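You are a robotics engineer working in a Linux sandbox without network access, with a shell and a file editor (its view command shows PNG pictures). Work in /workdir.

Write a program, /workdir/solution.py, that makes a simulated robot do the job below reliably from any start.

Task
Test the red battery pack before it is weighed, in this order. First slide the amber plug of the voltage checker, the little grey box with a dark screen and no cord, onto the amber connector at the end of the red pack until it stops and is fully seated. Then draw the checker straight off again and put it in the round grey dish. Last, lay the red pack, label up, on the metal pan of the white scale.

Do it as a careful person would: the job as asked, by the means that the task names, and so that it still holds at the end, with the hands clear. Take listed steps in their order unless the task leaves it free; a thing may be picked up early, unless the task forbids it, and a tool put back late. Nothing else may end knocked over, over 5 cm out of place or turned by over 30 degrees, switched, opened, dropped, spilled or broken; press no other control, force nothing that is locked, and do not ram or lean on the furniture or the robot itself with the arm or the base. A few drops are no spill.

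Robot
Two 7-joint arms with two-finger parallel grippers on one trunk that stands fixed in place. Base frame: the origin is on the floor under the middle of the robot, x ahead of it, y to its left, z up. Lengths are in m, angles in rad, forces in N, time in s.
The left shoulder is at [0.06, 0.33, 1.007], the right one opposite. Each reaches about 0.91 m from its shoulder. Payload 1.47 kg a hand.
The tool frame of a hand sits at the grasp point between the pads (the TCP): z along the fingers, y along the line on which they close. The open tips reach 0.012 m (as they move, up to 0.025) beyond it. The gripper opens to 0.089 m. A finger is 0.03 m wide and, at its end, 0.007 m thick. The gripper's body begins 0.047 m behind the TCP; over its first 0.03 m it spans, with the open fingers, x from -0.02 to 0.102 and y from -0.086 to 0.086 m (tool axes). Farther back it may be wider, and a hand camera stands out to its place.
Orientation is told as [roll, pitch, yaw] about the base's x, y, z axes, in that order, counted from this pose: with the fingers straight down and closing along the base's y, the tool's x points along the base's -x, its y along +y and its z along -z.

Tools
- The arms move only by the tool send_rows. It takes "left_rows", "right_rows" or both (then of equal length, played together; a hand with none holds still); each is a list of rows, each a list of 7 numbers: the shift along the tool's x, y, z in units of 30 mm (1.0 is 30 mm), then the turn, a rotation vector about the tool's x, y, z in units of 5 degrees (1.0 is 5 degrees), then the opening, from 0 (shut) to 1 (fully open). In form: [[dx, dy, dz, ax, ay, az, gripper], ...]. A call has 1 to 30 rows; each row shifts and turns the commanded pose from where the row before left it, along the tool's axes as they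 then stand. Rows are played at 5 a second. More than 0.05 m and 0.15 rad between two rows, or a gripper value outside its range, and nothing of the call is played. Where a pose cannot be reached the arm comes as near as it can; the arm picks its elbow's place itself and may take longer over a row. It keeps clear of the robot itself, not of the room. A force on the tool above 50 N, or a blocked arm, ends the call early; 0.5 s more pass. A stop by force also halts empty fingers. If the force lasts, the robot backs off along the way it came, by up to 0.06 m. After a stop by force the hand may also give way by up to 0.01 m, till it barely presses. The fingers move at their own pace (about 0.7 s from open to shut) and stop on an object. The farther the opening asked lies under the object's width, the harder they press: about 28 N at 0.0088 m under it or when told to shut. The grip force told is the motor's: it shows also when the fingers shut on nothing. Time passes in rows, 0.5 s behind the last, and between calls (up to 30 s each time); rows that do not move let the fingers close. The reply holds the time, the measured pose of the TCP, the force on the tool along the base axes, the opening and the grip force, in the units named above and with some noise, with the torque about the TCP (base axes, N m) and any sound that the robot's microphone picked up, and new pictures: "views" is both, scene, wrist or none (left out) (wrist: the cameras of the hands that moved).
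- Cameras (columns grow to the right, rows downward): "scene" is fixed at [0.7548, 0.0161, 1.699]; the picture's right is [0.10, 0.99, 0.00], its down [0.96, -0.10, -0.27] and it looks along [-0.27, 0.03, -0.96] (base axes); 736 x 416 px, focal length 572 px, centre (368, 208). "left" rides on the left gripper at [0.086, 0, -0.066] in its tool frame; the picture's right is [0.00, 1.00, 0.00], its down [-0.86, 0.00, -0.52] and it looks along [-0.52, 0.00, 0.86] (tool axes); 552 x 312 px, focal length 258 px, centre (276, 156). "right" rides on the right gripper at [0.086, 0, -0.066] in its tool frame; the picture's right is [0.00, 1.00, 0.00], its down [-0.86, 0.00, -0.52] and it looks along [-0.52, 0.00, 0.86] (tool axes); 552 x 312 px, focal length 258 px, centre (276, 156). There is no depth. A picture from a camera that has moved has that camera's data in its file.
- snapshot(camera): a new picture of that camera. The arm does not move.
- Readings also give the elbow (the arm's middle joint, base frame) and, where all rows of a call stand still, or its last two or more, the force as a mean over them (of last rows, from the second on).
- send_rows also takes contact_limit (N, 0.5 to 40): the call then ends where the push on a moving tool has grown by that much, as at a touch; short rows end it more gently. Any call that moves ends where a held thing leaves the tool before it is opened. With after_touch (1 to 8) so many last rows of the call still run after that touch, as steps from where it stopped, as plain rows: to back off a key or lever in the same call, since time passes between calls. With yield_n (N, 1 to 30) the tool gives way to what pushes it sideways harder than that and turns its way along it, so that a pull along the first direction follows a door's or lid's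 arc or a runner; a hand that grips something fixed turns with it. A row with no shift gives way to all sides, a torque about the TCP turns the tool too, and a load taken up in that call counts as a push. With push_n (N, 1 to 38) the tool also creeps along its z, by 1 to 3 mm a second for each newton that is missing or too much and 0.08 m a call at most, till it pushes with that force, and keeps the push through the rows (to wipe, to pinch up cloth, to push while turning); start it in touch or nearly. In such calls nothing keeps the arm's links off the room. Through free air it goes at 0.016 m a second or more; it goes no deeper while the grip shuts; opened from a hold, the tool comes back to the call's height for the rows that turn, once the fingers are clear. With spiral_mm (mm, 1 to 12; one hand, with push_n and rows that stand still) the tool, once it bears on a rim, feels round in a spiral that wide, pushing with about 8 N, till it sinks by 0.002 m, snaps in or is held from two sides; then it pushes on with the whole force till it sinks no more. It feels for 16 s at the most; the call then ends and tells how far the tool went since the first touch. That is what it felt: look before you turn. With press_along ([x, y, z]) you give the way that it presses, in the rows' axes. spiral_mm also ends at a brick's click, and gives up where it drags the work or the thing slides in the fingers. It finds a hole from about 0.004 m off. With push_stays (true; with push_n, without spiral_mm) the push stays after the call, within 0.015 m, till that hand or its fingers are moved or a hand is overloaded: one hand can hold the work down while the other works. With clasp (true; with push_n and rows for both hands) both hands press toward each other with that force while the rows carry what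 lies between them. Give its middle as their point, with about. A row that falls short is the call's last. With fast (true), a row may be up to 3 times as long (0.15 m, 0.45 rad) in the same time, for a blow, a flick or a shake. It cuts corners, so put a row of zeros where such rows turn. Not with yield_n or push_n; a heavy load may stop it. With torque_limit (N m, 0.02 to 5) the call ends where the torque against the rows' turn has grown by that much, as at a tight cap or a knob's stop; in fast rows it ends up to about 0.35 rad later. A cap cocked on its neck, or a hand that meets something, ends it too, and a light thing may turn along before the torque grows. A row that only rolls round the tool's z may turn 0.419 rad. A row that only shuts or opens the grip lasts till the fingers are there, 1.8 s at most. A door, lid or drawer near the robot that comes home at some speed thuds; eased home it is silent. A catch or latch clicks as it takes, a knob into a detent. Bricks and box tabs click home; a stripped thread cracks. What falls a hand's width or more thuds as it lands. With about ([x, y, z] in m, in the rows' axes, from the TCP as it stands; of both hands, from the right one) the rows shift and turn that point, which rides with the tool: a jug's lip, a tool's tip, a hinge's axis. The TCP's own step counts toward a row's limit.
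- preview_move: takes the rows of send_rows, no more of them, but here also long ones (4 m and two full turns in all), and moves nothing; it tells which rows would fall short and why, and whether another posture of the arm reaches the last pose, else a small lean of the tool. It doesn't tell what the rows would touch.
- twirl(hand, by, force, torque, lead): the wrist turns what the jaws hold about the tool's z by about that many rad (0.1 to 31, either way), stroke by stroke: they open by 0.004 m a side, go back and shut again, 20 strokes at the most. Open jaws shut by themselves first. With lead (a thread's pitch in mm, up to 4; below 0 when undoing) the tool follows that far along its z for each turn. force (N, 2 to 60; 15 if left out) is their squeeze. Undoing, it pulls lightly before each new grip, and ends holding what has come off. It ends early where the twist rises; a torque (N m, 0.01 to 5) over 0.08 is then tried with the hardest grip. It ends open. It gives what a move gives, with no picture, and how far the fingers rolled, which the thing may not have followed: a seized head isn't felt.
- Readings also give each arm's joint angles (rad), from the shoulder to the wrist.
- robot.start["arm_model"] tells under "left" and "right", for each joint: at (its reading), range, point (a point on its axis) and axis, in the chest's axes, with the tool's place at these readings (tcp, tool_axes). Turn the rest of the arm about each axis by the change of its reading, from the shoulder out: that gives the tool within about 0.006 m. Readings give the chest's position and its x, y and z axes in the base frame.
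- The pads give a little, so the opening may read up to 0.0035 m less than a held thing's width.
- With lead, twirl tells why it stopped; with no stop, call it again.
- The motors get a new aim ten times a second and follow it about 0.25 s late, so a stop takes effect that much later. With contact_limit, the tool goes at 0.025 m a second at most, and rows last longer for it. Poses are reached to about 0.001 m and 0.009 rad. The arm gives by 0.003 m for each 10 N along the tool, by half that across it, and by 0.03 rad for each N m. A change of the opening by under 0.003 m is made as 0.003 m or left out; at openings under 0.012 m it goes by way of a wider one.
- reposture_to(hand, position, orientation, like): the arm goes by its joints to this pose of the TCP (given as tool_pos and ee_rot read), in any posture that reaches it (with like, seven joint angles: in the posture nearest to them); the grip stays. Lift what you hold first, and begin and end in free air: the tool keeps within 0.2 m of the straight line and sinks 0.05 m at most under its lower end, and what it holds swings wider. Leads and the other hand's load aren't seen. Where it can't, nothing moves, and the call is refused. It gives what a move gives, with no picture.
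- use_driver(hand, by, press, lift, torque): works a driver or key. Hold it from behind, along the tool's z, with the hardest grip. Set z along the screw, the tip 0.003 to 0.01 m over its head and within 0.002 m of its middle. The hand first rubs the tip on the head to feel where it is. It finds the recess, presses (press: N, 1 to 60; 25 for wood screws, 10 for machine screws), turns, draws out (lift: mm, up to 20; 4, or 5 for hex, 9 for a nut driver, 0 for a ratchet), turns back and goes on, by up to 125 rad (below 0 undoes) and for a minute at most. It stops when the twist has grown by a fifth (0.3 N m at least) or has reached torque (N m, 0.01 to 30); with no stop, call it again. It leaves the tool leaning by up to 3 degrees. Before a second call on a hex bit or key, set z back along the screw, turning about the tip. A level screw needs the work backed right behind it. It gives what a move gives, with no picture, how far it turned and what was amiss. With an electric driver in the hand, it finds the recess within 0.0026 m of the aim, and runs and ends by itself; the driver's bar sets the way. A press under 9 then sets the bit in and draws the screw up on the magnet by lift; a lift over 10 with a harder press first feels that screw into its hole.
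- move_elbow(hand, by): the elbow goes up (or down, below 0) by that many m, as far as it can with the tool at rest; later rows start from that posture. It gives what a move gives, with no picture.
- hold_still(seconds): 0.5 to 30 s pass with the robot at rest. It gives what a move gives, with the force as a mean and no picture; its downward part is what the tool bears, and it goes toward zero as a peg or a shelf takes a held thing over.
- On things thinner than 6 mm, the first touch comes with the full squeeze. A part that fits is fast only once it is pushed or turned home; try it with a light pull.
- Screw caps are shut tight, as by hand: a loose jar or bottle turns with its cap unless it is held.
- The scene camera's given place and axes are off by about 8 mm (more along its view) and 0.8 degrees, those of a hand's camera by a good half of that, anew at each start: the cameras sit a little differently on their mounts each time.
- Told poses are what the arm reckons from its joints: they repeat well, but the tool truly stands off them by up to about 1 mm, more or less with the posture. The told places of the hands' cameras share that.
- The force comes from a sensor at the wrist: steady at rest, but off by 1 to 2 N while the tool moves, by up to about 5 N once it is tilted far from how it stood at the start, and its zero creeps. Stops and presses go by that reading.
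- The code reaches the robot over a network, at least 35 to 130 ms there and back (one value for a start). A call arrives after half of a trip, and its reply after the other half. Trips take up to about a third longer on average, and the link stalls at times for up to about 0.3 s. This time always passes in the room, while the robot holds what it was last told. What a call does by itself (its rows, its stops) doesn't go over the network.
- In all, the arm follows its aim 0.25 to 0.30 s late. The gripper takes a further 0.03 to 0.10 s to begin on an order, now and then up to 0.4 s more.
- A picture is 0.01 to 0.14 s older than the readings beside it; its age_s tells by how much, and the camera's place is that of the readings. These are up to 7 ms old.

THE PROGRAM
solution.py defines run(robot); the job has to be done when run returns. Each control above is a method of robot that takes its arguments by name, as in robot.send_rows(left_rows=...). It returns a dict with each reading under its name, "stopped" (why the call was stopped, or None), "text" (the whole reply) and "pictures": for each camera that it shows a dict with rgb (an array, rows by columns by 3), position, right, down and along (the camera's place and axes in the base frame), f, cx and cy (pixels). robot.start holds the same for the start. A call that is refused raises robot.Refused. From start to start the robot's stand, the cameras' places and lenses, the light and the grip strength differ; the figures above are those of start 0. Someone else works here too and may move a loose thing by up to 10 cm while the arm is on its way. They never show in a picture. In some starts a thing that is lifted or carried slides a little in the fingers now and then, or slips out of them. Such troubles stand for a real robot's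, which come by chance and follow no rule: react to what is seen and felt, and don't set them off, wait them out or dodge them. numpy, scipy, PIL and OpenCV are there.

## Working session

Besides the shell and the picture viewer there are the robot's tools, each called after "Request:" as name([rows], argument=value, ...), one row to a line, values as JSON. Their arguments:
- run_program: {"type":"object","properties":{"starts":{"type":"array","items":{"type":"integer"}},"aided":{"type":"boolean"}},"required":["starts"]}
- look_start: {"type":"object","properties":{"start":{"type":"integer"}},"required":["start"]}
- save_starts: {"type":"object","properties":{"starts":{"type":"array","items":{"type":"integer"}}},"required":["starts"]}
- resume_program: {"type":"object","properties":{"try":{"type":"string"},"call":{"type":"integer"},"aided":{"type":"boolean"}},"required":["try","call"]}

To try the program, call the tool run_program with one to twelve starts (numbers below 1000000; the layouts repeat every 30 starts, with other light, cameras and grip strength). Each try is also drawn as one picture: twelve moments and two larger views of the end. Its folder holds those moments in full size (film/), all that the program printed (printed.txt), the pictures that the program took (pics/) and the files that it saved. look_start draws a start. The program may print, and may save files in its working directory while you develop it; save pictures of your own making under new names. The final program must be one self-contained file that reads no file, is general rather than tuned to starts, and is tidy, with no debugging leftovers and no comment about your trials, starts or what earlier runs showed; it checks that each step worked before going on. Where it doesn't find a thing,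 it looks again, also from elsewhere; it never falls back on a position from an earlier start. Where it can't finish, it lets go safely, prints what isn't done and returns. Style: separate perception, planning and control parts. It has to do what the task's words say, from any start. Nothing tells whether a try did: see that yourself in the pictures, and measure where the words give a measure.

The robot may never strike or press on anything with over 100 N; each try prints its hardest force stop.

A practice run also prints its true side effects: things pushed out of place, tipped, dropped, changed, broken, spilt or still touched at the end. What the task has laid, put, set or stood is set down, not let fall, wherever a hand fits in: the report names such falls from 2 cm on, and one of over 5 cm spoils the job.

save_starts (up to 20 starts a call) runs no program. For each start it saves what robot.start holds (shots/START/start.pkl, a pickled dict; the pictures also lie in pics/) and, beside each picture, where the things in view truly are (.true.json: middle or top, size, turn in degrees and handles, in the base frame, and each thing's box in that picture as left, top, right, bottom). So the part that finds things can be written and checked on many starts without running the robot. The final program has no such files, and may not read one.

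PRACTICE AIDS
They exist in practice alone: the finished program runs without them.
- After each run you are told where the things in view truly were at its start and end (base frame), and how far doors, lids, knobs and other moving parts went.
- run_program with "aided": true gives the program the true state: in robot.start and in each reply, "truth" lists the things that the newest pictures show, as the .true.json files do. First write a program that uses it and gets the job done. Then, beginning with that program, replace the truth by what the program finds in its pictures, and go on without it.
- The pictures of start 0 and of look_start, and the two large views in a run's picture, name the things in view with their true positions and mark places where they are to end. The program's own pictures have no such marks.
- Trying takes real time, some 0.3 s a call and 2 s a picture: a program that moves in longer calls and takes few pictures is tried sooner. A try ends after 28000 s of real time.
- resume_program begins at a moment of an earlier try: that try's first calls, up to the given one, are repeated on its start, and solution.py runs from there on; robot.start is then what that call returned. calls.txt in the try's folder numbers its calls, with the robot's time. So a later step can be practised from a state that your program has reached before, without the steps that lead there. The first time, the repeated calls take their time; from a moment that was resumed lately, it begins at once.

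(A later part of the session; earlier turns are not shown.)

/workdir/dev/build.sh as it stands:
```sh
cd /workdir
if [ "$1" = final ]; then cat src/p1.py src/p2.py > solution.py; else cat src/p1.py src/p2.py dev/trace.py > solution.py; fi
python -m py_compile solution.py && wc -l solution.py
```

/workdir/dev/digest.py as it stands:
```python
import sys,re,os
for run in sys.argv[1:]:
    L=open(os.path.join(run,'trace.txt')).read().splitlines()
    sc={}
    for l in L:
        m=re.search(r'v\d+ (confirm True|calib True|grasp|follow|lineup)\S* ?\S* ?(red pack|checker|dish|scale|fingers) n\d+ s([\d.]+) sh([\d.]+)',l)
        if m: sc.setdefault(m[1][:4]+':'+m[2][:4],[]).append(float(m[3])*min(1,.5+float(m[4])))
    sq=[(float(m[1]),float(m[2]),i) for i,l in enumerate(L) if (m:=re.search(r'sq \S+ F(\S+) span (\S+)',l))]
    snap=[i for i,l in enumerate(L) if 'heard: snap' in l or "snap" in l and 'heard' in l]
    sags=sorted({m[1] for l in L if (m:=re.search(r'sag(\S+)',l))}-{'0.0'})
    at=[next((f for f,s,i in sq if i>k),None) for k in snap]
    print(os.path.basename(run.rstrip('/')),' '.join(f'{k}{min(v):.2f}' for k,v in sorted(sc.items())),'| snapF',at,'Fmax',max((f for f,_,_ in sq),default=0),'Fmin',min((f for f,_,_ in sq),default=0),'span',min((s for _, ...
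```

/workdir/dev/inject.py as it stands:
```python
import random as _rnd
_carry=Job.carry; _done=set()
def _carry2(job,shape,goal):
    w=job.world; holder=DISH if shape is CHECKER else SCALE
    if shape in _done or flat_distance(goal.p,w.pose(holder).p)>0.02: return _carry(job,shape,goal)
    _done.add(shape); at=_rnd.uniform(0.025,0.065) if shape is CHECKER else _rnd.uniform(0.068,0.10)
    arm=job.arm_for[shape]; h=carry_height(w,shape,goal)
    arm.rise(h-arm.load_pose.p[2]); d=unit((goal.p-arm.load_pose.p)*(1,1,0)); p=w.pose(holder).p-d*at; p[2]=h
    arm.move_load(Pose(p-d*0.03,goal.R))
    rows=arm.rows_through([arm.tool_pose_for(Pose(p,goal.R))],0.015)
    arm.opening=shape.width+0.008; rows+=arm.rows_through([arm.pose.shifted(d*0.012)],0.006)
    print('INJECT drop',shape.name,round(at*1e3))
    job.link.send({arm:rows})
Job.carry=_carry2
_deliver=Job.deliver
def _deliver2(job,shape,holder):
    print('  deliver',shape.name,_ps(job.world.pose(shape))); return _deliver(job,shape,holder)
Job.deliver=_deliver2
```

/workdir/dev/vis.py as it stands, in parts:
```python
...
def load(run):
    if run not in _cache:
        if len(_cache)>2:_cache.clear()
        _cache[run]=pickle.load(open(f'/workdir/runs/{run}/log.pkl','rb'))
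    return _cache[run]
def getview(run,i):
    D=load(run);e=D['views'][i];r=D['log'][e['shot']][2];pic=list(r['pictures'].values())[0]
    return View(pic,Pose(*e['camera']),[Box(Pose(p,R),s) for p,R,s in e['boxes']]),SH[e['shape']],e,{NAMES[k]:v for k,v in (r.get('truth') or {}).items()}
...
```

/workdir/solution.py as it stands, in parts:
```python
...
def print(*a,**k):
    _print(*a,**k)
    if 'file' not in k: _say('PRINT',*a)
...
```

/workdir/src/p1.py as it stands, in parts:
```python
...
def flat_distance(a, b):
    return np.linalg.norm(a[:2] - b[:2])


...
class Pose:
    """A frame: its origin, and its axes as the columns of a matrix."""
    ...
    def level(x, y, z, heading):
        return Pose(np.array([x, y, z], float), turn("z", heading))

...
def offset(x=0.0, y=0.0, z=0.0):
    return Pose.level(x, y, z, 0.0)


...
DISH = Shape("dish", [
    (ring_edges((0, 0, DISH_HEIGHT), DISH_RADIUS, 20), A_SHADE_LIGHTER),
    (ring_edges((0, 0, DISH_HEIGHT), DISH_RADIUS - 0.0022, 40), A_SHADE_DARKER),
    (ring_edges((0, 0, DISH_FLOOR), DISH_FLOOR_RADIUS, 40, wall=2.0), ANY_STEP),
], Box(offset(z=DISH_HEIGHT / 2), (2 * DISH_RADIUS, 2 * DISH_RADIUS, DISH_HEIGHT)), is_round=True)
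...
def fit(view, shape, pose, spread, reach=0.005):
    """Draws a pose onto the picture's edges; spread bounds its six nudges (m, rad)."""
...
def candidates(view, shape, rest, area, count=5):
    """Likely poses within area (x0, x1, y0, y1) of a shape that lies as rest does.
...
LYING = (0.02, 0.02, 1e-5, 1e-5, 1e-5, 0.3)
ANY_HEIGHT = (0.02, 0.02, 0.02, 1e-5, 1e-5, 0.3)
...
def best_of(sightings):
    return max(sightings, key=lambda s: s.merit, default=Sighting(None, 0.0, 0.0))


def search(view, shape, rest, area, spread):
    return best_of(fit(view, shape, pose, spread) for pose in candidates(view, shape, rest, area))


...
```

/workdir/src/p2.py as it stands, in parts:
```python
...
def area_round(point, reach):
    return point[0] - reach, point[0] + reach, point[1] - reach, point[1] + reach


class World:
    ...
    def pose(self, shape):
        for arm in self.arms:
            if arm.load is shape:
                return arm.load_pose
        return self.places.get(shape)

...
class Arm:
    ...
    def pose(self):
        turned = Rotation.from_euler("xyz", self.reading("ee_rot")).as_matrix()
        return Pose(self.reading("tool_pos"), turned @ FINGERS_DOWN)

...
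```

View /workdir/runs/026_start11/film.png

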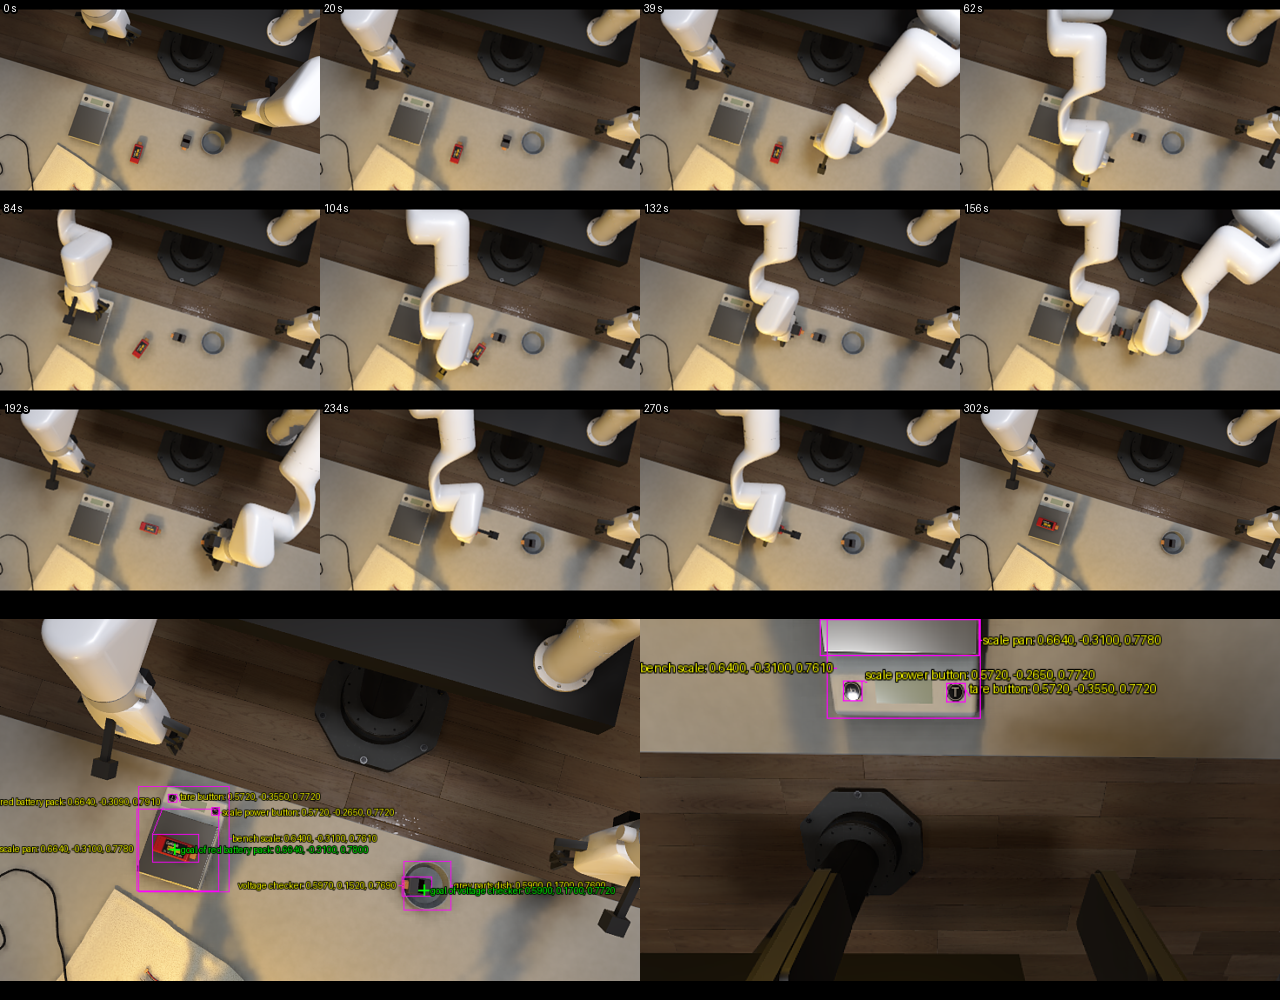

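```bash
cd /workdir && grep -n -A40 "INJECT drop checker" runs/026_start11/trace.txt | cut -c1-220; cat dev/show.py dev/raw.py
```

```text
115: 177.2 PRINT INJECT drop checker 28
116- 178.6 PRINT Setback: the checker slipped out of the fingers
117- 178.6 # 157 clear_hands
118- 182.2 # 160 put_back right
119- 183.3   # 161 send_rows stopped: stopped in row 3 (right hand): the force on the tool changed by as much as was asked; the commanded pose now lies on the row's line, as far along as t heard: None
120- 187.0 # 164 survey
121- 195.1     glimpse {'red pack': array([ 0.6029, -0.0787]), 'checker': array([0.5845, 0.1642]), 'dish': array([0.5795, 0.1728]), 'scale': array([ 0.6615, -0.305 ])}
122- 195.1 # 169 locate scale [ 0.6615 -0.305   0.7499]
123- 201.5     v42 confirm True scale n11 s0.76 sh1.00 (663.8 -310.8 749.9 h-0.5 p-0.0 r-0.0) d (0.0 -0.0 -0.0 h-0.0 p-0.0 r-0.0) err [-0.2 -0.6 -0.1] tilt0 yaw-90.0
124- 201.5 # 172 locate red pack [ 0.6029 -0.0787  0.7499]
125- 204.3     v43 confirm True red pack n41 s0.82 sh1.00 (609.5 -82.3 749.9 h90.0 p-0.0 r-0.0) d (-0.4 0.0 0.0 h0.0 p-0.0 r-0.0) err [ 0.6  0.2 -0.1] tilt90 yaw-180.0
126- 207.6 # 176 locate dish [0.5795 0.1728 0.7499]
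127- 209.9     v44 confirm True dish n6 s0.66 sh1.00 (589.2 169.2 749.9 h0.0 p0.0 r-0.0) d (0.0 0.0 0.0 h0.0 p0.0 r-0.0) err [-0.8 -0.8 -0.1] tilt0 yaw-90.0
128- 209.9 # 179 locate checker [0.5845 0.1642 0.7499]
129- 211.4     v45 confirm True checker n42 s0.74 sh1.00 (595.3 153.6 761.3 h-80.3 p-20.0 r-1.6) d (-0.0 -0.0 -0.0 h0.0 p0.0 r-0.0) err [-0.9 -3.1 11. ] tilt111 yaw-170.0
130- 214.5 PRINT   deliver checker (595.3 153.6 761.3 h-80.3 p-20.0 r-1.6)
131- 214.5 # 183 deliver checker dish
132- 214.5 # 183 locate dish [0.5892 0.1692 0.7499]
133- 217.0     v46 confirm True dish n6 s0.61 sh1.00 (589.3 169.5 749.9 h-0.0 p0.0 r-0.0) d (0.0 0.0 0.0 h-0.0 p0.0 r-0.0) err [-0.7 -0.5 -0.1] tilt0 yaw-90.0
134- 217.0 # 186 locate checker [0.5893 0.1695 0.7499]
135- 218.4     v47 confirm True checker n42 s0.73 sh1.00 (595.7 153.9 760.9 h-80.5 p-19.6 r0.1) d (0.1 -0.0 0.1 h0.0 p-0.3 r-0.0) err [-0.5 -2.7 10.6] tilt111 yaw-170.0
136- 221.6 PRINT   deliver red pack (609.5 -82.3 749.9 h90.0 p-0.0 r-0.0)
137- 221.6 # 190 deliver red pack scale
138- 221.6 # 191 try_pick red pack (180, 0)
139- 225.5     v48 confirm True red pack n1 s0.91 sh1.00 (609.3 -83.3 749.9 h89.4 p-0.0 r-0.0) d (-0.9 0.3 -0.0 h-0.5 p-0.0 r-0.0) err [ 0.3 -0.8 -0.1] tilt90 yaw-180.0
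140- 230.7     v49 confirm True red pack n1 s0.82 sh1.00 (609.3 -83.6 749.9 h89.6 p-0.0 r0.0) d (-0.4 -0.1 -0.0 h0.2 p-0.0 r0.0) err [ 0.4 -1.1 -0.1] tilt90 yaw-180.0
141- 232.3     v50 grasp red pack n1 s0.80 sh0.77 (609.1 -83.4 749.9 h89.4 p0.1 r-0.4) d (0.2 -0.0 0.0 h-0.1 p0.1 r0.0) err [ 0.2 -0.9 -0.1] tilt90 yaw-180.0
142- 235.5   # 201 send_rows stopped: stopped in row 6 (right hand): the held thing left the tool; the commanded pose is now the measured one heard: None
143- 235.5 PRINT Setback: the red pack slipped out of the fingers
144- 235.5 # 201 clear_hands
145- 239.4 # 204 survey
146- 243.6     glimpse {'red pack': array([ 0.6185, -0.1341]), 'checker': array([0.5847, 0.1643]), 'dish': array([0.5795, 0.1728]), 'scale': array([ 0.6616, -0.305 ])}
147- 243.6 # 208 locate scale [ 0.6616 -0.305   0.7499]
148- 250.1     v51 confirm True scale n11 s0.73 sh1.00 (664.0 -310.6 749.9 h-0.4 p-0.0 r-0.0) d (-0.0 0.0 0.0 h0.0 p-0.0 r-0.0) err [-0.  -0.4 -0.1] tilt0 yaw-90.0
149- 250.1 # 211 locate red pack [ 0.6185 -0.1341  0.7499]
150- 252.6     v52 confirm True red pack n41 s0.84 sh1.00 (624.0 -138.2 749.9 h89.0 p-0.0 r-0.0) d (-0.0 -0.0 -0.0 h0.0 p-0.0 r-0.0) err [ 1.1  0.3 -0.1] tilt90 yaw179.0
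151- 256.5 # 215 locate dish [0.5795 0.1728 0.7499]
152- 258.8     v53 confirm True dish n6 s0.66 sh1.00 (589.1 169.6 749.9 h-0.0 p0.0 r-0.0) d (0.0 0.0 0.0 h-0.0 p0.0 r-0.0) err [-0.9 -0.4 -0.1] tilt0 yaw-90.0
153- 258.8 # 218 locate checker [0.5847 0.1643 0.7499]
154- 260.2     v54 confirm True checker n42 s0.77 sh1.00 (595.4 153.8 761.3 h-80.2 p-19.8 r-1.6) d (-0.0 -0.0 -0.0 h0.0 p0.1 r-0.0) err [-0.8 -2.8 11. ] tilt111 yaw-170.0
155- 263.4 PRINT   deliver red pack (624.0 -138.2 749.9 h89.0 p-0.0 r-0.0)
exec(open('/workdir/dev/vis.py').read())
ims=[];run=None
for a in sys.argv[1:]:
    if '_' in a: run=a;continue
    full=a.endswith('f');st=a.endswith('s');i=int(a.rstrip('fs'));v,sh,e,T=getview(run,i);p=Pose(*e['start' if st else 'pose'])
    ims.append(label(draw2(v,sh,p,pad=400 if full else 14),f"{run[4:]} v{a} {e['tag']} {rate(v,sh,p).score:.2f}"))
sheet(ims,min(4,len(ims)))
exec(open('/workdir/dev/vis.py').read())
ims=[];run=None
for a in sys.argv[1:]:
    if '_' in a: run=a;continue
    r=load(run)['log'][int(a)][2]; im=list(r['pictures'].values())[0]['rgb']
    im=(255*(np.asarray(im)[...,::-1]/255)**0.65).astype(np.uint8)
    ims.append(label(np.ascontiguousarray(im),f'{run} #{a}'))
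sheet(ims,min(3,len(ims)))
```

```bash
cd /workdir && rm dev/inject.py && cp src/p1.py src/p1_v3.py && cp src/p2.py src/p2_v3.py && sh dev/build.sh final && awk 'length>100{print FILENAME": "FNR": "length": "$0}' src/p1.py src/p2.py; python - <<'E'
import ast,re,collections
s=open('solution.py').read(); t=ast.parse(s)
names=set()
for n in ast.walk(t):
    if isinstance(n,(ast.FunctionDef,ast.ClassDef)): names.add(n.name)
    if isinstance(n,ast.Name) and isinstance(n.ctx,ast.Store): names.add(n.id)
    if isinstance(n,ast.Attribute) and isinstance(n.ctx,ast.Store): names.add(n.attr)
    if isinstance(n,ast.arg): names.add(n.arg)
use=collections.Counter()
for n in ast.walk(t):
    if isinstance(n,ast.Name) and isinstance(n.ctx,ast.Load): use[n.id]+=1
    if isinstance(n,ast.Attribute) and isinstance(n.ctx,ast.Load): use[n.attr]+=1
print('unused',sorted(n for n in names if not use[n]))
for f in ast.walk(t):
    if isinstance(f,ast.FunctionDef):
        st={n.id for n in ast.walk(f) if isinstance(n,ast.Name) and isinstance(n.ctx,ast.Store)}|{a.arg for a in f.args.args}
        ld={n.id for n in ast.walk(f) if isinstance(n,ast.Name) and isinstance(n.ctx,ast.Load)}
        if st-ld-{'_','self'}: print(f.name,st-ld-{'_','self'})
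E
```

```text
1258 solution.py
src/p2.py: 621: 101:         """Sets the block down in the middle of the dish or the pan, and looks that it lies there."""
unused ['_', '__matmul__', 'run']
candidates {'score'}
```

```bash
cd /workdir && python - <<'E'
import re
p='src/p2.py'; s=open(p).read()
s=s.replace('"""Sets the block down in the middle of the dish or the pan, and looks that it lies there."""','"""Sets the block down in the middle of the dish or the pan, and checks it lies there."""')
open(p,'w').write(s)
E
python dev/digest.py runs/01[6-9]* runs/02* 2>&1 | cut -c1-230 | awk '{print $1,$2,$3,$4,$5,$6,$7,$8,$9,$10,$11}' | tail -60; grep -h "calib False" runs/*/trace.txt | head
```

```text
016_start101 cali:fing0.93 conf:chec0.66 conf:dish0.58 conf:red 0.77 conf:scal0.72 foll:chec0.72 foll:red 0.54 gras:chec0.76
016_start12 cali:fing0.90 conf:chec0.73 conf:dish0.64 conf:red 0.73 conf:scal0.68 foll:chec0.59 foll:red 0.70 gras:chec0.79
016_start13 cali:fing0.98 conf:chec0.62 conf:dish0.60 conf:red 0.54 conf:scal0.69 foll:chec0.64 foll:red 0.61 gras:chec0.69
016_start14 cali:fing0.95 conf:chec0.70 conf:dish0.63 conf:red 0.72 conf:scal0.74 foll:chec0.69 foll:red 0.71 gras:chec0.79
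016_start15 cali:fing0.88 conf:chec0.73 conf:dish0.65 conf:red 0.81 conf:scal0.74 foll:chec0.59 foll:red 0.70 gras:chec0.70
016_start16 cali:fing0.95 conf:chec0.67 conf:dish0.60 conf:red 0.76 conf:scal0.75 foll:chec0.70 foll:red 0.74 gras:chec0.71
016_start17 cali:fing0.83 conf:chec0.68 conf:dish0.59 conf:red 0.73 conf:scal0.81 foll:chec0.60 foll:red 0.75 gras:chec0.68
016_start18 cali:fing0.97 conf:chec0.72 conf:dish0.57 conf:red 0.75 conf:scal0.74 foll:chec0.63 foll:red 0.73 gras:chec0.67
016_start19 cali:fing0.87 conf:chec0.69 conf:dish0.68 conf:red 0.66 conf:scal0.73 foll:chec0.74 foll:red 0.68 gras:chec0.81
016_start20 cali:fing0.91 conf:chec0.69 conf:dish0.52 conf:red 0.71 conf:scal0.70 foll:chec0.63 foll:red 0.66 gras:chec0.67
017_start0 cali:fing0.91 conf:chec0.80 conf:dish0.70 conf:red 0.89 conf:scal0.89 foll:chec0.77 foll:red 0.73 gras:chec0.88
017_start1 cali:fing0.94 conf:chec0.50 conf:dish0.67 conf:red 0.53 conf:scal0.76 foll:chec0.86 foll:red 0.78 gras:chec0.84
017_start2 cali:fing0.93 conf:chec0.71 conf:dish0.69 conf:red 0.84 conf:scal0.75 foll:chec0.83 foll:red 0.29 gras:chec0.81
017_start3 cali:fing0.95 conf:chec0.68 conf:dish0.63 conf:red 0.80 conf:scal0.66 foll:chec0.80 foll:red 0.67 gras:chec0.81
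017_start4 cali:fing0.94 conf:chec0.74 conf:dish0.69 conf:red 0.70 conf:scal0.67 foll:chec0.83 foll:red 0.70 gras:chec0.83
017_start5 cali:fing0.95 conf:chec0.68 conf:dish0.63 conf:red 0.92 conf:scal0.80 foll:chec0.83 foll:red 0.74 gras:chec0.80
018_start21 cali:fing0.92 conf:chec0.67 conf:dish0.56 conf:red 0.78 conf:scal0.86 foll:chec0.56 foll:red 0.65 gras:chec0.65
018_start22 cali:fing0.96 conf:chec0.68 conf:dish0.60 conf:red 0.75 conf:scal0.76 foll:chec0.58 foll:red 0.69 gras:chec0.69
018_start23 cali:fing0.95 conf:chec0.71 conf:dish0.57 conf:red 0.73 conf:scal0.69 foll:chec0.58 foll:red 0.63 gras:chec0.71
018_start24 cali:fing0.93 conf:chec0.67 conf:dish0.55 conf:red 0.74 conf:scal0.74 foll:chec0.64 foll:red 0.71 gras:chec0.72
018_start25 cali:fing0.90 conf:chec0.68 conf:dish0.61 conf:red 0.72 conf:scal0.78 foll:chec0.58 foll:red 0.71 gras:chec0.72
018_start26 cali:fing0.89 conf:chec0.68 conf:dish0.62 conf:red 0.63 conf:scal0.63 foll:chec0.52 foll:red 0.63 gras:chec0.67
019_start0 cali:fing0.91 conf:chec0.68 conf:dish0.68 conf:red 0.56 conf:scal0.86 foll:chec0.54 foll:red 0.62 gras:chec0.67
019_start1 cali:fing0.94 conf:chec0.73 conf:dish0.64 conf:red 0.78 conf:scal0.76 foll:chec0.73 foll:red 0.73 gras:chec0.75
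019_start2 cali:fing0.92 conf:chec0.68 conf:dish0.68 conf:red 0.70 conf:scal0.72 foll:chec0.70 foll:red 0.72 gras:chec0.77
019_start3 cali:fing0.95 conf:chec0.64 conf:dish0.52 conf:red 0.57 conf:scal0.72 foll:chec0.59 foll:red 0.69 gras:chec0.65
019_start4 cali:fing0.94 conf:chec0.68 conf:dish0.57 conf:red 0.72 conf:scal0.63 foll:chec0.64 foll:red 0.69 gras:chec0.68
019_start5 cali:fing0.96 conf:chec0.66 conf:dish0.60 conf:red 0.74 conf:scal0.76 foll:chec0.61 foll:red 0.41 gras:chec0.74
020_start6 cali:fing0.91 conf:chec0.69 conf:dish0.63 conf:red 0.73 conf:scal0.78 foll:chec0.57 foll:red 0.70 gras:chec0.70
020_start7 cali:fing0.90 conf:chec0.70 conf:dish0.59 conf:red 0.68 conf:scal0.76 foll:chec0.58 foll:red 0.67 gras:chec0.66
020_start8 cali:fing0.97 conf:chec0.72 conf:dish0.64 conf:red 0.61 conf:scal0.64 foll:chec0.55 foll:red 0.57 gras:chec0.74
020_start9 cali:fing0.95 conf:chec0.71 conf:dish0.60 conf:red 0.77 conf:scal0.79 foll:chec0.60 foll:red 0.76 gras:chec0.69
021_start10 cali:fing0.89 conf:chec0.57 conf:dish0.57 conf:red 0.57 conf:scal0.76 foll:chec0.45 foll:red 0.53 gras:chec0.38
021_start11 cali:fing0.90 conf:chec0.50 conf:dish0.64 conf:red 0.70 conf:scal0.73 foll:chec0.50 foll:red 0.69 gras:chec0.46
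021_start12 cali:fing0.90 conf:chec0.50 conf:dish0.57 conf:red 0.63 conf:scal0.66 foll:chec0.44 foll:red 0.58 gras:chec0.51
021_start13 cali:fing0.98 conf:chec0.58 conf:dish0.57 conf:red 0.51 conf:scal0.70 foll:chec0.49 foll:red 0.53 gras:chec0.52
022_start0 cali:fing0.91 conf:chec0.90 conf:dish0.70 conf:red 0.90 conf:scal0.87 | snapF [] Fmax
022_start1 cali:fing0.94 conf:chec0.88 conf:dish0.66 conf:red 0.90 conf:scal0.72 | snapF [] Fmax
023_start0 cali:fing0.91 conf:chec0.67 conf:dish0.64 conf:red 0.71 conf:scal0.79 foll:chec0.49 foll:red 0.64 gras:chec0.61
023_start2 cali:fing0.93 conf:chec0.70 conf:dish0.67 conf:red 0.80 conf:scal0.66 foll:chec0.66 foll:red 0.74 gras:chec0.77
023_start3 cali:fing0.95 conf:chec0.58 conf:dish0.59 conf:red 0.73 conf:scal0.68 foll:chec0.52 foll:red 0.67 gras:chec0.68
023_start6 cali:fing0.91 conf:chec0.70 conf:dish0.62 conf:red 0.77 conf:scal0.78 foll:chec0.58 foll:red 0.71 gras:chec0.70
024_start0 cali:fing0.90 conf:chec0.84 conf:dish0.68 conf:red 0.73 conf:scal0.83 foll:red 0.74 gras:red 0.77
024_start1 cali:fing0.94 conf:chec0.80 conf:dish0.67 conf:red 0.53 conf:scal0.73 foll:red 0.73 gras:red 0.76
024_start2 cali:fing0.92 conf:chec0.93 conf:dish0.71 conf:red 0.77 conf:scal0.73 foll:red 0.08 gras:red 0.71
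024_start3 cali:fing0.96 conf:chec0.82 conf:dish0.60 conf:red 0.55 conf:scal0.73 foll:red 0.70 gras:red 0.74
024_start4 cali:fing0.94 conf:chec0.84 conf:dish0.68 conf:red 0.81 conf:scal0.69 foll:red 0.79 gras:red 0.87
024_start5 cali:fing0.95 conf:chec0.86 conf:dish0.65 conf:red 0.93 conf:scal0.79 foll:red 0.85 gras:red 0.85
025_start0 cali:fing0.90 conf:chec0.89 conf:dish0.70 conf:red 0.73 conf:scal0.83 foll:red 0.10 gras:red 0.71
025_start1 cali:fing0.94 conf:chec0.86 conf:dish0.66 conf:red 0.79 conf:scal0.71 foll:red 0.29 gras:red 0.81
025_start2 cali:fing0.94 conf:chec0.94 conf:dish0.68 conf:red 0.68 conf:scal0.74 foll:red 0.66 gras:red 0.56
025_start3 cali:fing0.95 conf:chec0.83 conf:dish0.62 conf:red 0.59 conf:scal0.70 foll:red 0.32 gras:red 0.66
025_start4 cali:fing0.94 conf:chec0.85 conf:dish0.66 conf:red 0.53 conf:scal0.65 foll:red 0.08 gras:red 0.61
025_start5 cali:fing0.95 conf:chec0.81 conf:dish0.63 conf:red 0.69 conf:scal0.75 foll:red 0.58 gras:red 0.54
026_start10 cali:fing0.89 conf:chec0.70 conf:dish0.65 conf:red 0.53 conf:scal0.78 foll:chec0.50 foll:red 0.63 gras:chec0.68
026_start11 cali:fing0.90 conf:chec0.73 conf:dish0.61 conf:red 0.73 conf:scal0.72 foll:chec0.70 foll:red 0.73 gras:chec0.81
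026_start6 cali:fing0.91 conf:chec0.68 conf:dish0.64 conf:red 0.70 conf:scal0.83 foll:chec0.62 foll:red 0.65 gras:chec0.73
026_start7 cali:fing0.90 conf:chec0.73 conf:dish0.66 conf:red 0.55 conf:scal0.72 foll:chec0.66 foll:red 0.65 gras:chec0.76
026_start8 cali:fing0.97 conf:chec0.71 conf:dish0.66 conf:red 0.50 conf:scal0.60 foll:chec0.65 foll:red 0.56 gras:chec0.68
026_start9 cali:fing0.95 conf:chec0.69 conf:dish0.60 conf:red 0.77 conf:scal0.82 foll:chec0.62 foll:red 0.72 gras:chec0.68
```

```bash
cd /workdir && grep -H " dish n" runs/01[6-9]*/trace.txt runs/02*/trace.txt | python -c "
import sys,re
R=[]
for l in sys.stdin:
    m=re.search(r'runs/(\S+?)/.*v(\d+) (.*?) dish n(\d+) s([\d.]+) sh([\d.]+).*?(err.*)?$',l)
    R.append((float(m[5])*min(1,.5+float(m[6])),m[1],m[2],m[3],m[4],m[5],m[6],m[7]))
R.sort()
for r in R[:25]: print(r)
print(len(R))
"; echo; grep -H "False" runs/01[6-9]*/trace.txt runs/02*/trace.txt | cut -c1-170 | awk '{print $1,$4,$5,$6,$7,$8,$9,$10}' | tail -70
```

```text
(0.36, '016_start15', '34', 'confirm False', '1', '0.36', '0.67', 'err [-1.3 -6.3  0.1] tilt0 yaw-91.0')
(0.5, '019_start3', '47', 'spot False', '5', '0.50', '1.00', 'err [ 0.2 -0.2 -1.2] tilt0 yaw-90.0')
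(0.52, '016_start20', '32', 'confirm True', '1', '0.52', '0.61', 'err [ 0.3  0.2 -0.6] tilt0 yaw-90.0')
(0.52, '019_start3', '34', 'confirm True', '6', '0.52', '1.00', 'err [ 0.2 -0.6 -0.3] tilt0 yaw-90.0')
(0.55, '018_start24', '37', 'confirm True', '1', '0.55', '0.63', 'err [-0.8 -0.4 -1. ] tilt0 yaw-90.0')
(0.55, '019_start3', '48', 'confirm True', '6', '0.55', '1.00', 'err [-0.2 -0.7 -0.3] tilt0 yaw-90.0')
(0.56, '018_start21', '35', 'confirm True', '1', '0.56', '0.63', 'err [-0.3 -0.6 -1.2] tilt0 yaw-90.0')
(0.57, '016_start18', '38', 'confirm True', '1', '0.57', '0.64', 'err [0.3 0.3 0.3] tilt0 yaw-90.0')
(0.57, '018_start23', '35', 'confirm True', '1', '0.57', '0.64', 'err [ 0.1 -0.6 -0.7] tilt0 yaw-90.0')
(0.57, '019_start4', '33', 'confirm True', '6', '0.57', '1.00', 'err [ 0.3 -0.4 -0.6] tilt0 yaw-90.0')
(0.57, '021_start10', '140', 'confirm True', '1', '0.57', '0.63', 'err [-0.8  0.5 -0.1] tilt0 yaw-90.0')
(0.57, '021_start12', '51', 'confirm True', '1', '0.57', '0.61', 'err [ 0.1 -0.6 -0.9] tilt0 yaw-90.0')
(0.57, '021_start13', '132', 'confirm True', '1', '0.57', '0.65', 'err [-0.2  0.7  0.3] tilt0 yaw-90.0')
(0.58, '016_start101', '31', 'confirm True', '1', '0.58', '0.63', 'err [-0.1 -0.2 -0.5] tilt0 yaw-90.0')
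(0.59, '016_start17', '32', 'confirm True', '1', '0.59', '0.65', 'err [-0.  -0.6 -0.7] tilt0 yaw-90.0')
(0.59, '019_start4', '42', 'confirm True', '6', '0.59', '1.00', 'err [ 0.4 -0.4 -0.6] tilt0 yaw-90.0')
(0.59, '020_start7', '60', 'confirm True', '1', '0.59', '0.67', 'err [-0.   0.6  0.4] tilt0 yaw-90.0')
(0.59, '023_start3', '70', 'confirm True', '1', '0.59', '0.65', 'err [-0.7  0.2 -0.2] tilt0 yaw-90.0')
(0.6, '016_start13', '31', 'confirm True', '1', '0.60', '0.67', 'err [-0.   0.9  0.5] tilt0 yaw-90.0')
(0.6, '016_start16', '32', 'confirm True', '1', '0.60', '0.63', 'err [ 0.4 -0.3 -0.4] tilt0 yaw-90.0')
(0.6, '016_start17', '34', 'confirm True', '1', '0.60', '0.64', 'err [ 0.2 -0.7 -0.7] tilt0 yaw-90.0')
(0.6, '018_start22', '35', 'confirm True', '1', '0.60', '0.65', 'err [-0.6 -0.4 -0.3] tilt0 yaw-90.0')
(0.6, '019_start5', '33', 'confirm True', '6', '0.60', '1.00', 'err [-0.4 -0.3  0.1] tilt0 yaw-90.0')
(0.6, '019_start5', '70', 'confirm True', '6', '0.60', '1.00', 'err [-0.5 -0.2  0.1] tilt0 yaw-90.0')
(0.6, '020_start9', '58', 'confirm True', '1', '0.60', '0.63', 'err [-0.1 -0.6 -0.1] tilt0 yaw-90.0')
233

runs/024_start1/trace.txt: confirm False red pack n41 s0.34 sh1.00
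runs/024_start1/trace.txt: confirm False red pack n1 s0.31 sh1.00
runs/024_start1/trace.txt: confirm False red pack n41 s0.32 sh1.00
runs/024_start1/trace.txt: confirm False red pack n1 s0.34 sh1.00
runs/024_start1/trace.txt: confirm False red pack n41 s0.18 sh1.00
runs/024_start1/trace.txt: confirm False red pack n1 s0.34 sh1.00
runs/024_start1/trace.txt: confirm False red pack n41 s0.29 sh1.00
runs/024_start1/trace.txt: confirm False red pack n1 s0.33 sh1.00
runs/024_start1/trace.txt: confirm False red pack n41 s0.33 sh1.00
runs/024_start1/trace.txt: confirm False red pack n1 s0.31 sh1.00
runs/024_start1/trace.txt: confirm False red pack n41 s0.31 sh1.00
runs/024_start1/trace.txt: confirm False red pack n1 s0.36 sh1.00
runs/024_start1/trace.txt: confirm False red pack n41 s0.26 sh1.00
runs/024_start1/trace.txt: confirm False red pack n1 s0.24 sh1.00
runs/024_start1/trace.txt: confirm False red pack n41 s0.20 sh1.00
runs/024_start1/trace.txt: confirm False red pack n1 s0.16 sh1.00
runs/024_start1/trace.txt: confirm False red pack n41 s0.28 sh1.00
runs/024_start1/trace.txt: confirm False red pack n1 s0.25 sh1.00
runs/024_start1/trace.txt: confirm False red pack n41 s0.18 sh1.00
runs/024_start1/trace.txt: confirm False red pack n1 s0.33 sh1.00
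runs/024_start1/trace.txt: confirm False red pack n41 s0.18 sh1.00
runs/024_start1/trace.txt: confirm False red pack n1 s0.33 sh1.00
runs/024_start1/trace.txt: confirm False red pack n41 s0.34 sh1.00
runs/024_start1/trace.txt: confirm False red pack n1 s0.33 sh1.00
runs/024_start1/trace.txt: confirm False red pack n41 s0.33 sh1.00
runs/024_start1/trace.txt: confirm False red pack n1 s0.34 sh1.00
runs/024_start1/trace.txt: confirm False red pack n41 s0.34 sh1.00
runs/024_start1/trace.txt: confirm False red pack n1 s0.17 sh1.00
runs/024_start1/trace.txt: confirm False red pack n41 s0.27 sh1.00
runs/024_start1/trace.txt: confirm False red pack n1 s0.34 sh1.00
runs/024_start1/trace.txt: confirm False red pack n41 s0.34 sh1.00
runs/024_start1/trace.txt: confirm False red pack n1 s0.25 sh1.00
runs/024_start1/trace.txt: confirm False red pack n41 s0.28 sh1.00
runs/024_start1/trace.txt: confirm False red pack n1 s0.32 sh1.00
runs/024_start1/trace.txt: confirm False red pack n41 s0.31 sh1.00
runs/024_start1/trace.txt: confirm False red pack n1 s0.34 sh1.00
runs/024_start1/trace.txt: confirm False red pack n41 s0.29 sh1.00
runs/024_start1/trace.txt: confirm False red pack n1 s0.21 sh1.00
runs/024_start1/trace.txt: confirm False red pack n41 s0.33 sh1.00
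runs/024_start1/trace.txt: confirm False red pack n1 s0.26 sh1.00
runs/024_start1/trace.txt: confirm False red pack n41 s0.33 sh1.00
runs/024_start1/trace.txt: confirm False red pack n1 s0.31 sh1.00
runs/024_start1/trace.txt: confirm False red pack n41 s0.32 sh1.00
runs/024_start1/trace.txt: confirm False red pack n1 s0.28 sh1.00
runs/024_start1/trace.txt: confirm False red pack n41 s0.35 sh1.00
runs/024_start1/trace.txt: confirm False red pack n1 s0.35 sh1.00
runs/024_start1/trace.txt: confirm False red pack n41 s0.34 sh1.00
runs/024_start1/trace.txt: confirm False red pack n1 s0.23 sh1.00
runs/024_start1/trace.txt: confirm False red pack n41 s0.26 sh1.00
runs/024_start1/trace.txt: confirm False red pack n1 s0.35 sh1.00
runs/024_start1/trace.txt: confirm False red pack n41 s0.12 sh1.00
runs/024_start1/trace.txt: confirm False red pack n1 s0.32 sh1.00
runs/024_start1/trace.txt: confirm False red pack n41 s0.33 sh1.00
runs/024_start1/trace.txt: confirm False red pack n1 s0.34 sh1.00
runs/024_start1/trace.txt: confirm False red pack n41 s0.35 sh1.00
runs/024_start1/trace.txt: confirm False red pack n1 s0.32 sh1.00
runs/024_start1/trace.txt: confirm False red pack n41 s0.28 sh1.00
runs/024_start1/trace.txt:1005.6 False red pack n1 s0.22 sh1.00 (653.0
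runs/024_start1/trace.txt:1005.6 False red pack n41 s0.24 sh1.00 (652.9
runs/024_start1/trace.txt:1017.1 False red pack n1 s0.22 sh1.00 (653.4
runs/024_start1/trace.txt:1017.1 False red pack n41 s0.21 sh1.00 (654.2
runs/024_start1/trace.txt:1028.7 False red pack n1 s0.34 sh1.00 (651.1
runs/024_start1/trace.txt:1028.7 False red pack n41 s0.33 sh1.00 (650.8
runs/024_start3/trace.txt: confirm False red pack n1 s0.45 sh1.00
runs/025_start1/trace.txt: confirm False red pack n1 s0.02 sh1.00
runs/026_start11/trace.txt: confirm False red pack n1 s0.01 sh1.00
runs/026_start6/trace.txt: confirm False checker n1 s0.04 sh1.00 (616.8
runs/026_start6/trace.txt: confirm False checker n1 s0.22 sh1.00 (561.0
runs/026_start8/trace.txt: confirm False checker n1 s0.02 sh1.00 (615.2
runs/026_start8/trace.txt: confirm False checker n1 s0.09 sh1.00 (669.3
```

```bash
cd /workdir && cat dev/vis.py dev/t18.py; python dev/show.py 019_start3 47 34 48 016_start20 32 018_start24 37 018_start21 35 019_start4 33 016_start15 34
```

```text
import pickle,json,time,sys,glob
exec(open('/workdir/src/p1.py').read())
np.set_printoptions(precision=4,suppress=True,linewidth=170)
NAMES={'red battery pack':PACK,'voltage checker':CHECKER,'grey parts dish':DISH,'bench scale':SCALE}
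def true_xy(t,shape,pose):
    off={PACK:0.0055,CHECKER:0.005,DISH:0,SCALE:-0.024}[shape]
    return pose.place([off,0,0])[:2]-np.array(t['centre'][:2])
def draw(view,shape,pose,sc=3,pad=12,im=None,size=None):
    i,p,a=shape.outline(pose.inverse().place(view.camera.p)); px=view.project(pose.place(p)); ok=view.sees(pose.place(p))
    lo=np.clip(px.min(0)-pad,0,np.array(view.rgb.shape[1::-1])-20).astype(int);hi=np.maximum(np.minimum(px.max(0)+pad,view.rgb.shape[1::-1]).astype(int),lo+20)
    if size: sc=min(size/(hi-lo))
    im=cv2.resize((255*(view.rgb[lo[1]:hi[1],lo[0]:hi[0],::-1]/255)**0.7).astype(np.uint8),None,fx=sc,fy=sc,interpolation=cv2.INTER_CUBIC)
    for q,o in zip(px,ok): cv2.circle(im,tuple(np.round(((q-lo+.5)*sc-.5)*8).astype(int).tolist()),9,(0,255,0) if o else(255,0,255),-1,cv2.LINE_AA,3)
    return im
def sheet(ims,cols,name='/workdir/v/a.png'):
    H=max(i.shape[0] for i in ims);W=max(i.shape[1] for i in ims)
    ims=[cv2.copyMakeBorder(i,0,H-i.shape[0],0,W-i.shape[1],0) for i in ims]
    while len(ims)%cols: ims.append(np.zeros_like(ims[0]))
    cv2.imwrite(name,np.vstack([np.hstack(ims[i:i+cols]) for i in range(0,len(ims),cols)]))
def label(im,t): cv2.putText(im,t,(3,12),0,0.42,(0,255,255),1); return im

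def tool(st,h): return Pose(np.array(st[h+'_tool_pos']),Rotation.from_euler('xyz',st[h+'_ee_rot']).as_matrix()@FINGERS_DOWN)
MOUNT=Pose(np.array([0.086,0,-0.066]),Rotation.from_matrix(np.array([[0,1,0],[-0.856,0,-0.517],[-0.517,0,0.856]]).T).as_matrix())
SH={s.name:s for s in(PACK,CHECKER,DISH,SCALE,OPEN_FINGERS)}
_cache={}
def load(run):
    if run not in _cache:
        if len(_cache)>2:_cache.clear()
        _cache[run]=pickle.load(open(f'/workdir/runs/{run}/log.pkl','rb'))
    return _cache[run]
def getview(run,i):
    D=load(run);e=D['views'][i];r=D['log'][e['shot']][2];pic=list(r['pictures'].values())[0]
    return View(pic,Pose(*e['camera']),[Box(Pose(p,R),s) for p,R,s in e['boxes']]),SH[e['shape']],e,{NAMES[k]:v for k,v in (r.get('truth') or {}).items()}
def ps(p):
    a=Rotation.from_matrix(p.R).as_euler('ZYX',degrees=True); return f"({p.p[0]*1e3:.1f} {p.p[1]*1e3:.1f} {p.p[2]*1e3:.1f} h{a[0]:.1f} p{a[1]:.1f} r{a[2]:.1f})"
def draw2(view,shape,pose,size=400,pad=14):
    i,p,a=shape.outline(pose.inverse().place(view.camera.p)); px=view.project(pose.place(p)); ok=view.sees(pose.place(p))
    wh=np.array(view.rgb.shape[1::-1]);lo=np.clip(px.min(0)-pad,0,wh-40).astype(int);hi=np.maximum(np.minimum(px.max(0)+pad,wh).astype(int),lo+40)
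    sc=min(size/(hi-lo))
    im=cv2.resize((255*(view.rgb[lo[1]:hi[1],lo[0]:hi[0],::-1]/255)**0.65).astype(np.uint8),None,fx=sc,fy=sc,interpolation=cv2.INTER_CUBIC)
    m=match_edges(view,shape,pose,.0008);sup={}
    if m is not None:
        sl=np.maximum(1,.0007*np.linalg.norm(m[3][:,:3],axis=1));sup=dict(zip(m[0],m[2]*np.exp(-.5*(m[1]/sl)**4)))
    for k,q,o in zip(i,px,ok):
        s=sup.get(k,0);cv2.circle(im,tuple(np.round(((q-lo+.5)*sc-.5)*8).astype(int).tolist()),12,((0,255,0) if s>.6 else (0,255,255) if s>.25 else (255,120,0)) if o else(255,0,255),-1,cv2.LINE_AA,3)
    return im
exec(open('/workdir/dev/vis.py').read()); exec(open('/workdir/src/p2.py').read())
run=sys.argv[1]; D=load(run); ims=[]
w=World.__new__(World); w.arms=(); w.places={}
for i,e in enumerate(D['views']):
    if e['tag']=='confirm True' and e['shape'] in('dish','scale'): w.places[SH[e['shape']]]=Pose(*e['pose']); w.bench=e['pose'][0][2]
    if str(i) in sys.argv[2:]:
        v,sh,e,T=getview(run,i); r=w.spot(v,sh,np.array(T[sh]['centre']))
        if r:
            p=w.places[sh]; print(i,round(rate(v,sh,p).merit,2),ps(p),np.round((p.place(sh.bounds.pose.p)-T[sh]['centre'])*1e3,1),T[sh]['tilt']-90, 'gap',w.gap_to(SCALE,p.place(sh.point)).min()); ims.append(draw2(v,sh,p,pad=40))
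        else: print(i,'not found')
sheet(ims[:4],4)
```

View /workdir/v/a.png

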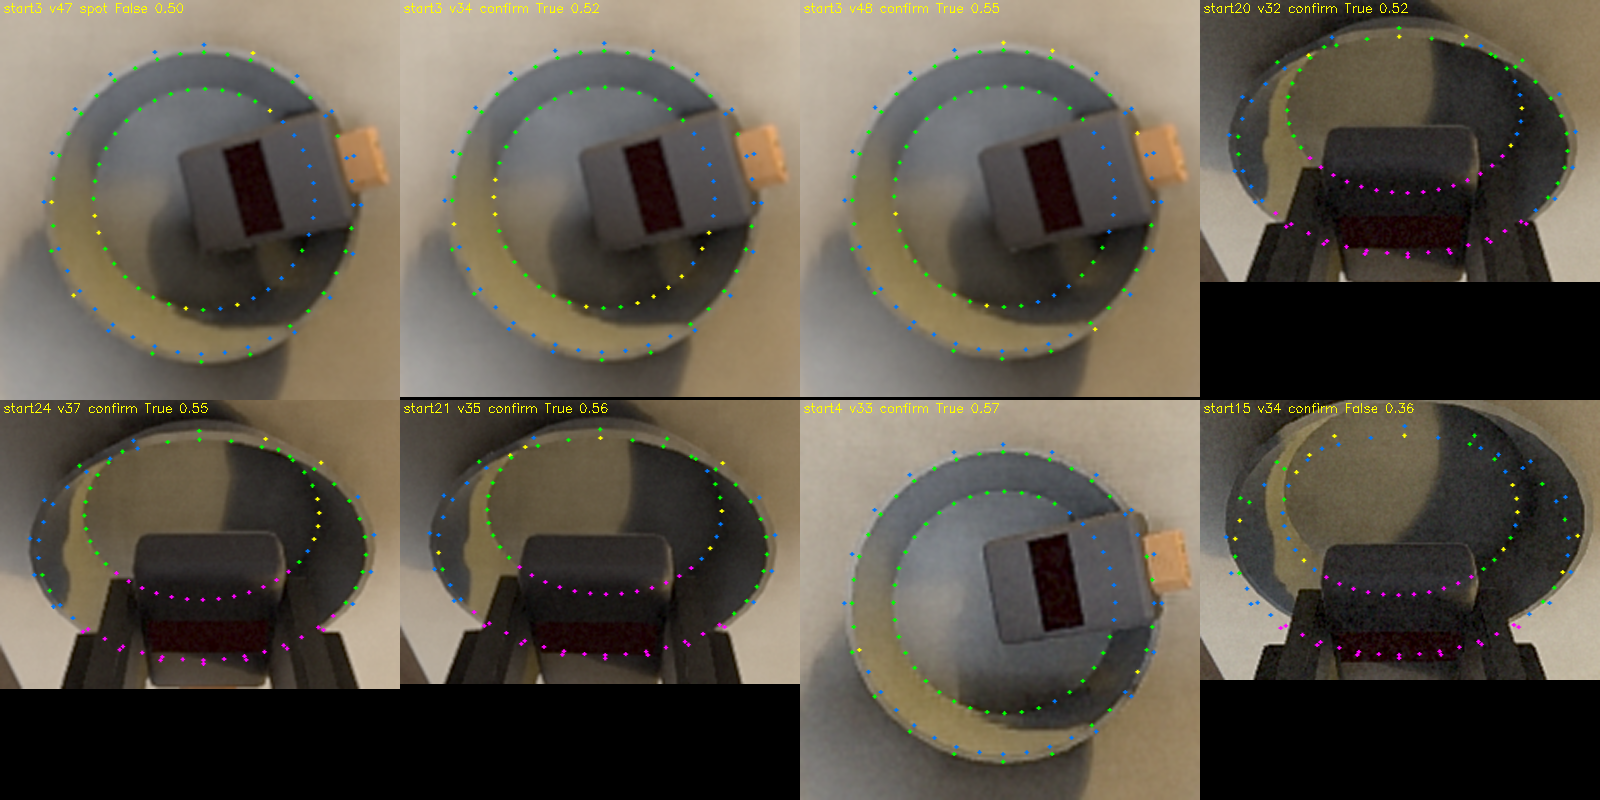

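```bash
cd /workdir && cat > dev/t19.py <<'E'
exec(open('/workdir/dev/vis.py').read()); exec(open('/workdir/src/p2.py').read())
import os
out=[]
runs=[os.path.basename(r) for r in sorted(glob.glob('/workdir/runs/01[689]*')+glob.glob('/workdir/runs/026*'))][int(sys.argv[1])::2]
for run in runs:
    D=load(run); seen=set(); dish=None
    for i,e in enumerate(D['views']):
        if e['shape']=='dish' and e['tag']=='confirm True': dish=Pose(*e['pose'])
    for i,e in enumerate(D['views']):
        if e['shot'] in seen or e['shape']=='fingers' or not e['tag'].startswith(('confirm','spot')): continue
        seen.add(e['shot']); v,sh,e,T=getview(run,i)
        c=e['pose'][0]
        ss=[fit(v,DISH,p,ANY_HEIGHT) for p in candidates(v,DISH,offset(z=.75),area_round(c,.15))]
        ss=[fit(v,DISH,Pose.level(*s.pose.p[:2],dish.p[2],0),LYING) for s in ss]
        bad=[s for s in ss if flat_distance(s.pose.p,dish.p)>0.004]
        if bad:
            b=best_of(bad); out.append((round(b.merit,2),round(b.shown,2),run,i,round(flat_distance(b.pose.p,dish.p)*1e3)))
out.sort(reverse=True); print(len(out)); [print(o) for o in out[:10]]
E
(python dev/t19.py 0 > /tmp/a0 2>&1 &  python dev/t19.py 1 > /tmp/a1 2>&1; wait); cat /tmp/a0 /tmp/a1
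```

```text
379
(np.float64(0.78), 0.83, '016_start15', 5, 11)
(np.float64(0.77), 0.73, '016_start15', 6, 11)
(np.float64(0.69), 1.0, '016_start15', 4, 11)
(np.float64(0.67), 1.0, '016_start15', 8, 10)
(np.float64(0.46), 0.67, '019_start2', 56, 398)
(np.float64(0.44), 0.43, '016_start13', 49, 330)
(np.float64(0.42), 0.68, '016_start13', 56, 391)
(np.float64(0.42), 0.63, '026_start8', 51, 6)
(np.float64(0.42), 0.63, '026_start6', 60, 7)
(np.float64(0.42), 0.57, '026_start8', 62, 372)
381
(np.float64(0.44), 0.27, '016_start18', 11, 328)
(np.float64(0.43), 0.8, '026_start9', 71, 428)
(np.float64(0.41), 0.63, '019_start1', 43, 5)
(np.float64(0.4), 0.59, '019_start5', 51, 395)
(np.float64(0.39), 0.78, '016_start12', 42, 519)
(np.float64(0.39), 0.35, '026_start7', 7, 95)
(np.float64(0.38), 0.67, '018_start26', 35, 4)
(np.float64(0.36), 0.67, '016_start12', 14, 400)
(np.float64(0.36), 0.64, '026_start9', 60, 5)
(np.float64(0.36), 0.55, '019_start5', 11, 395)
```

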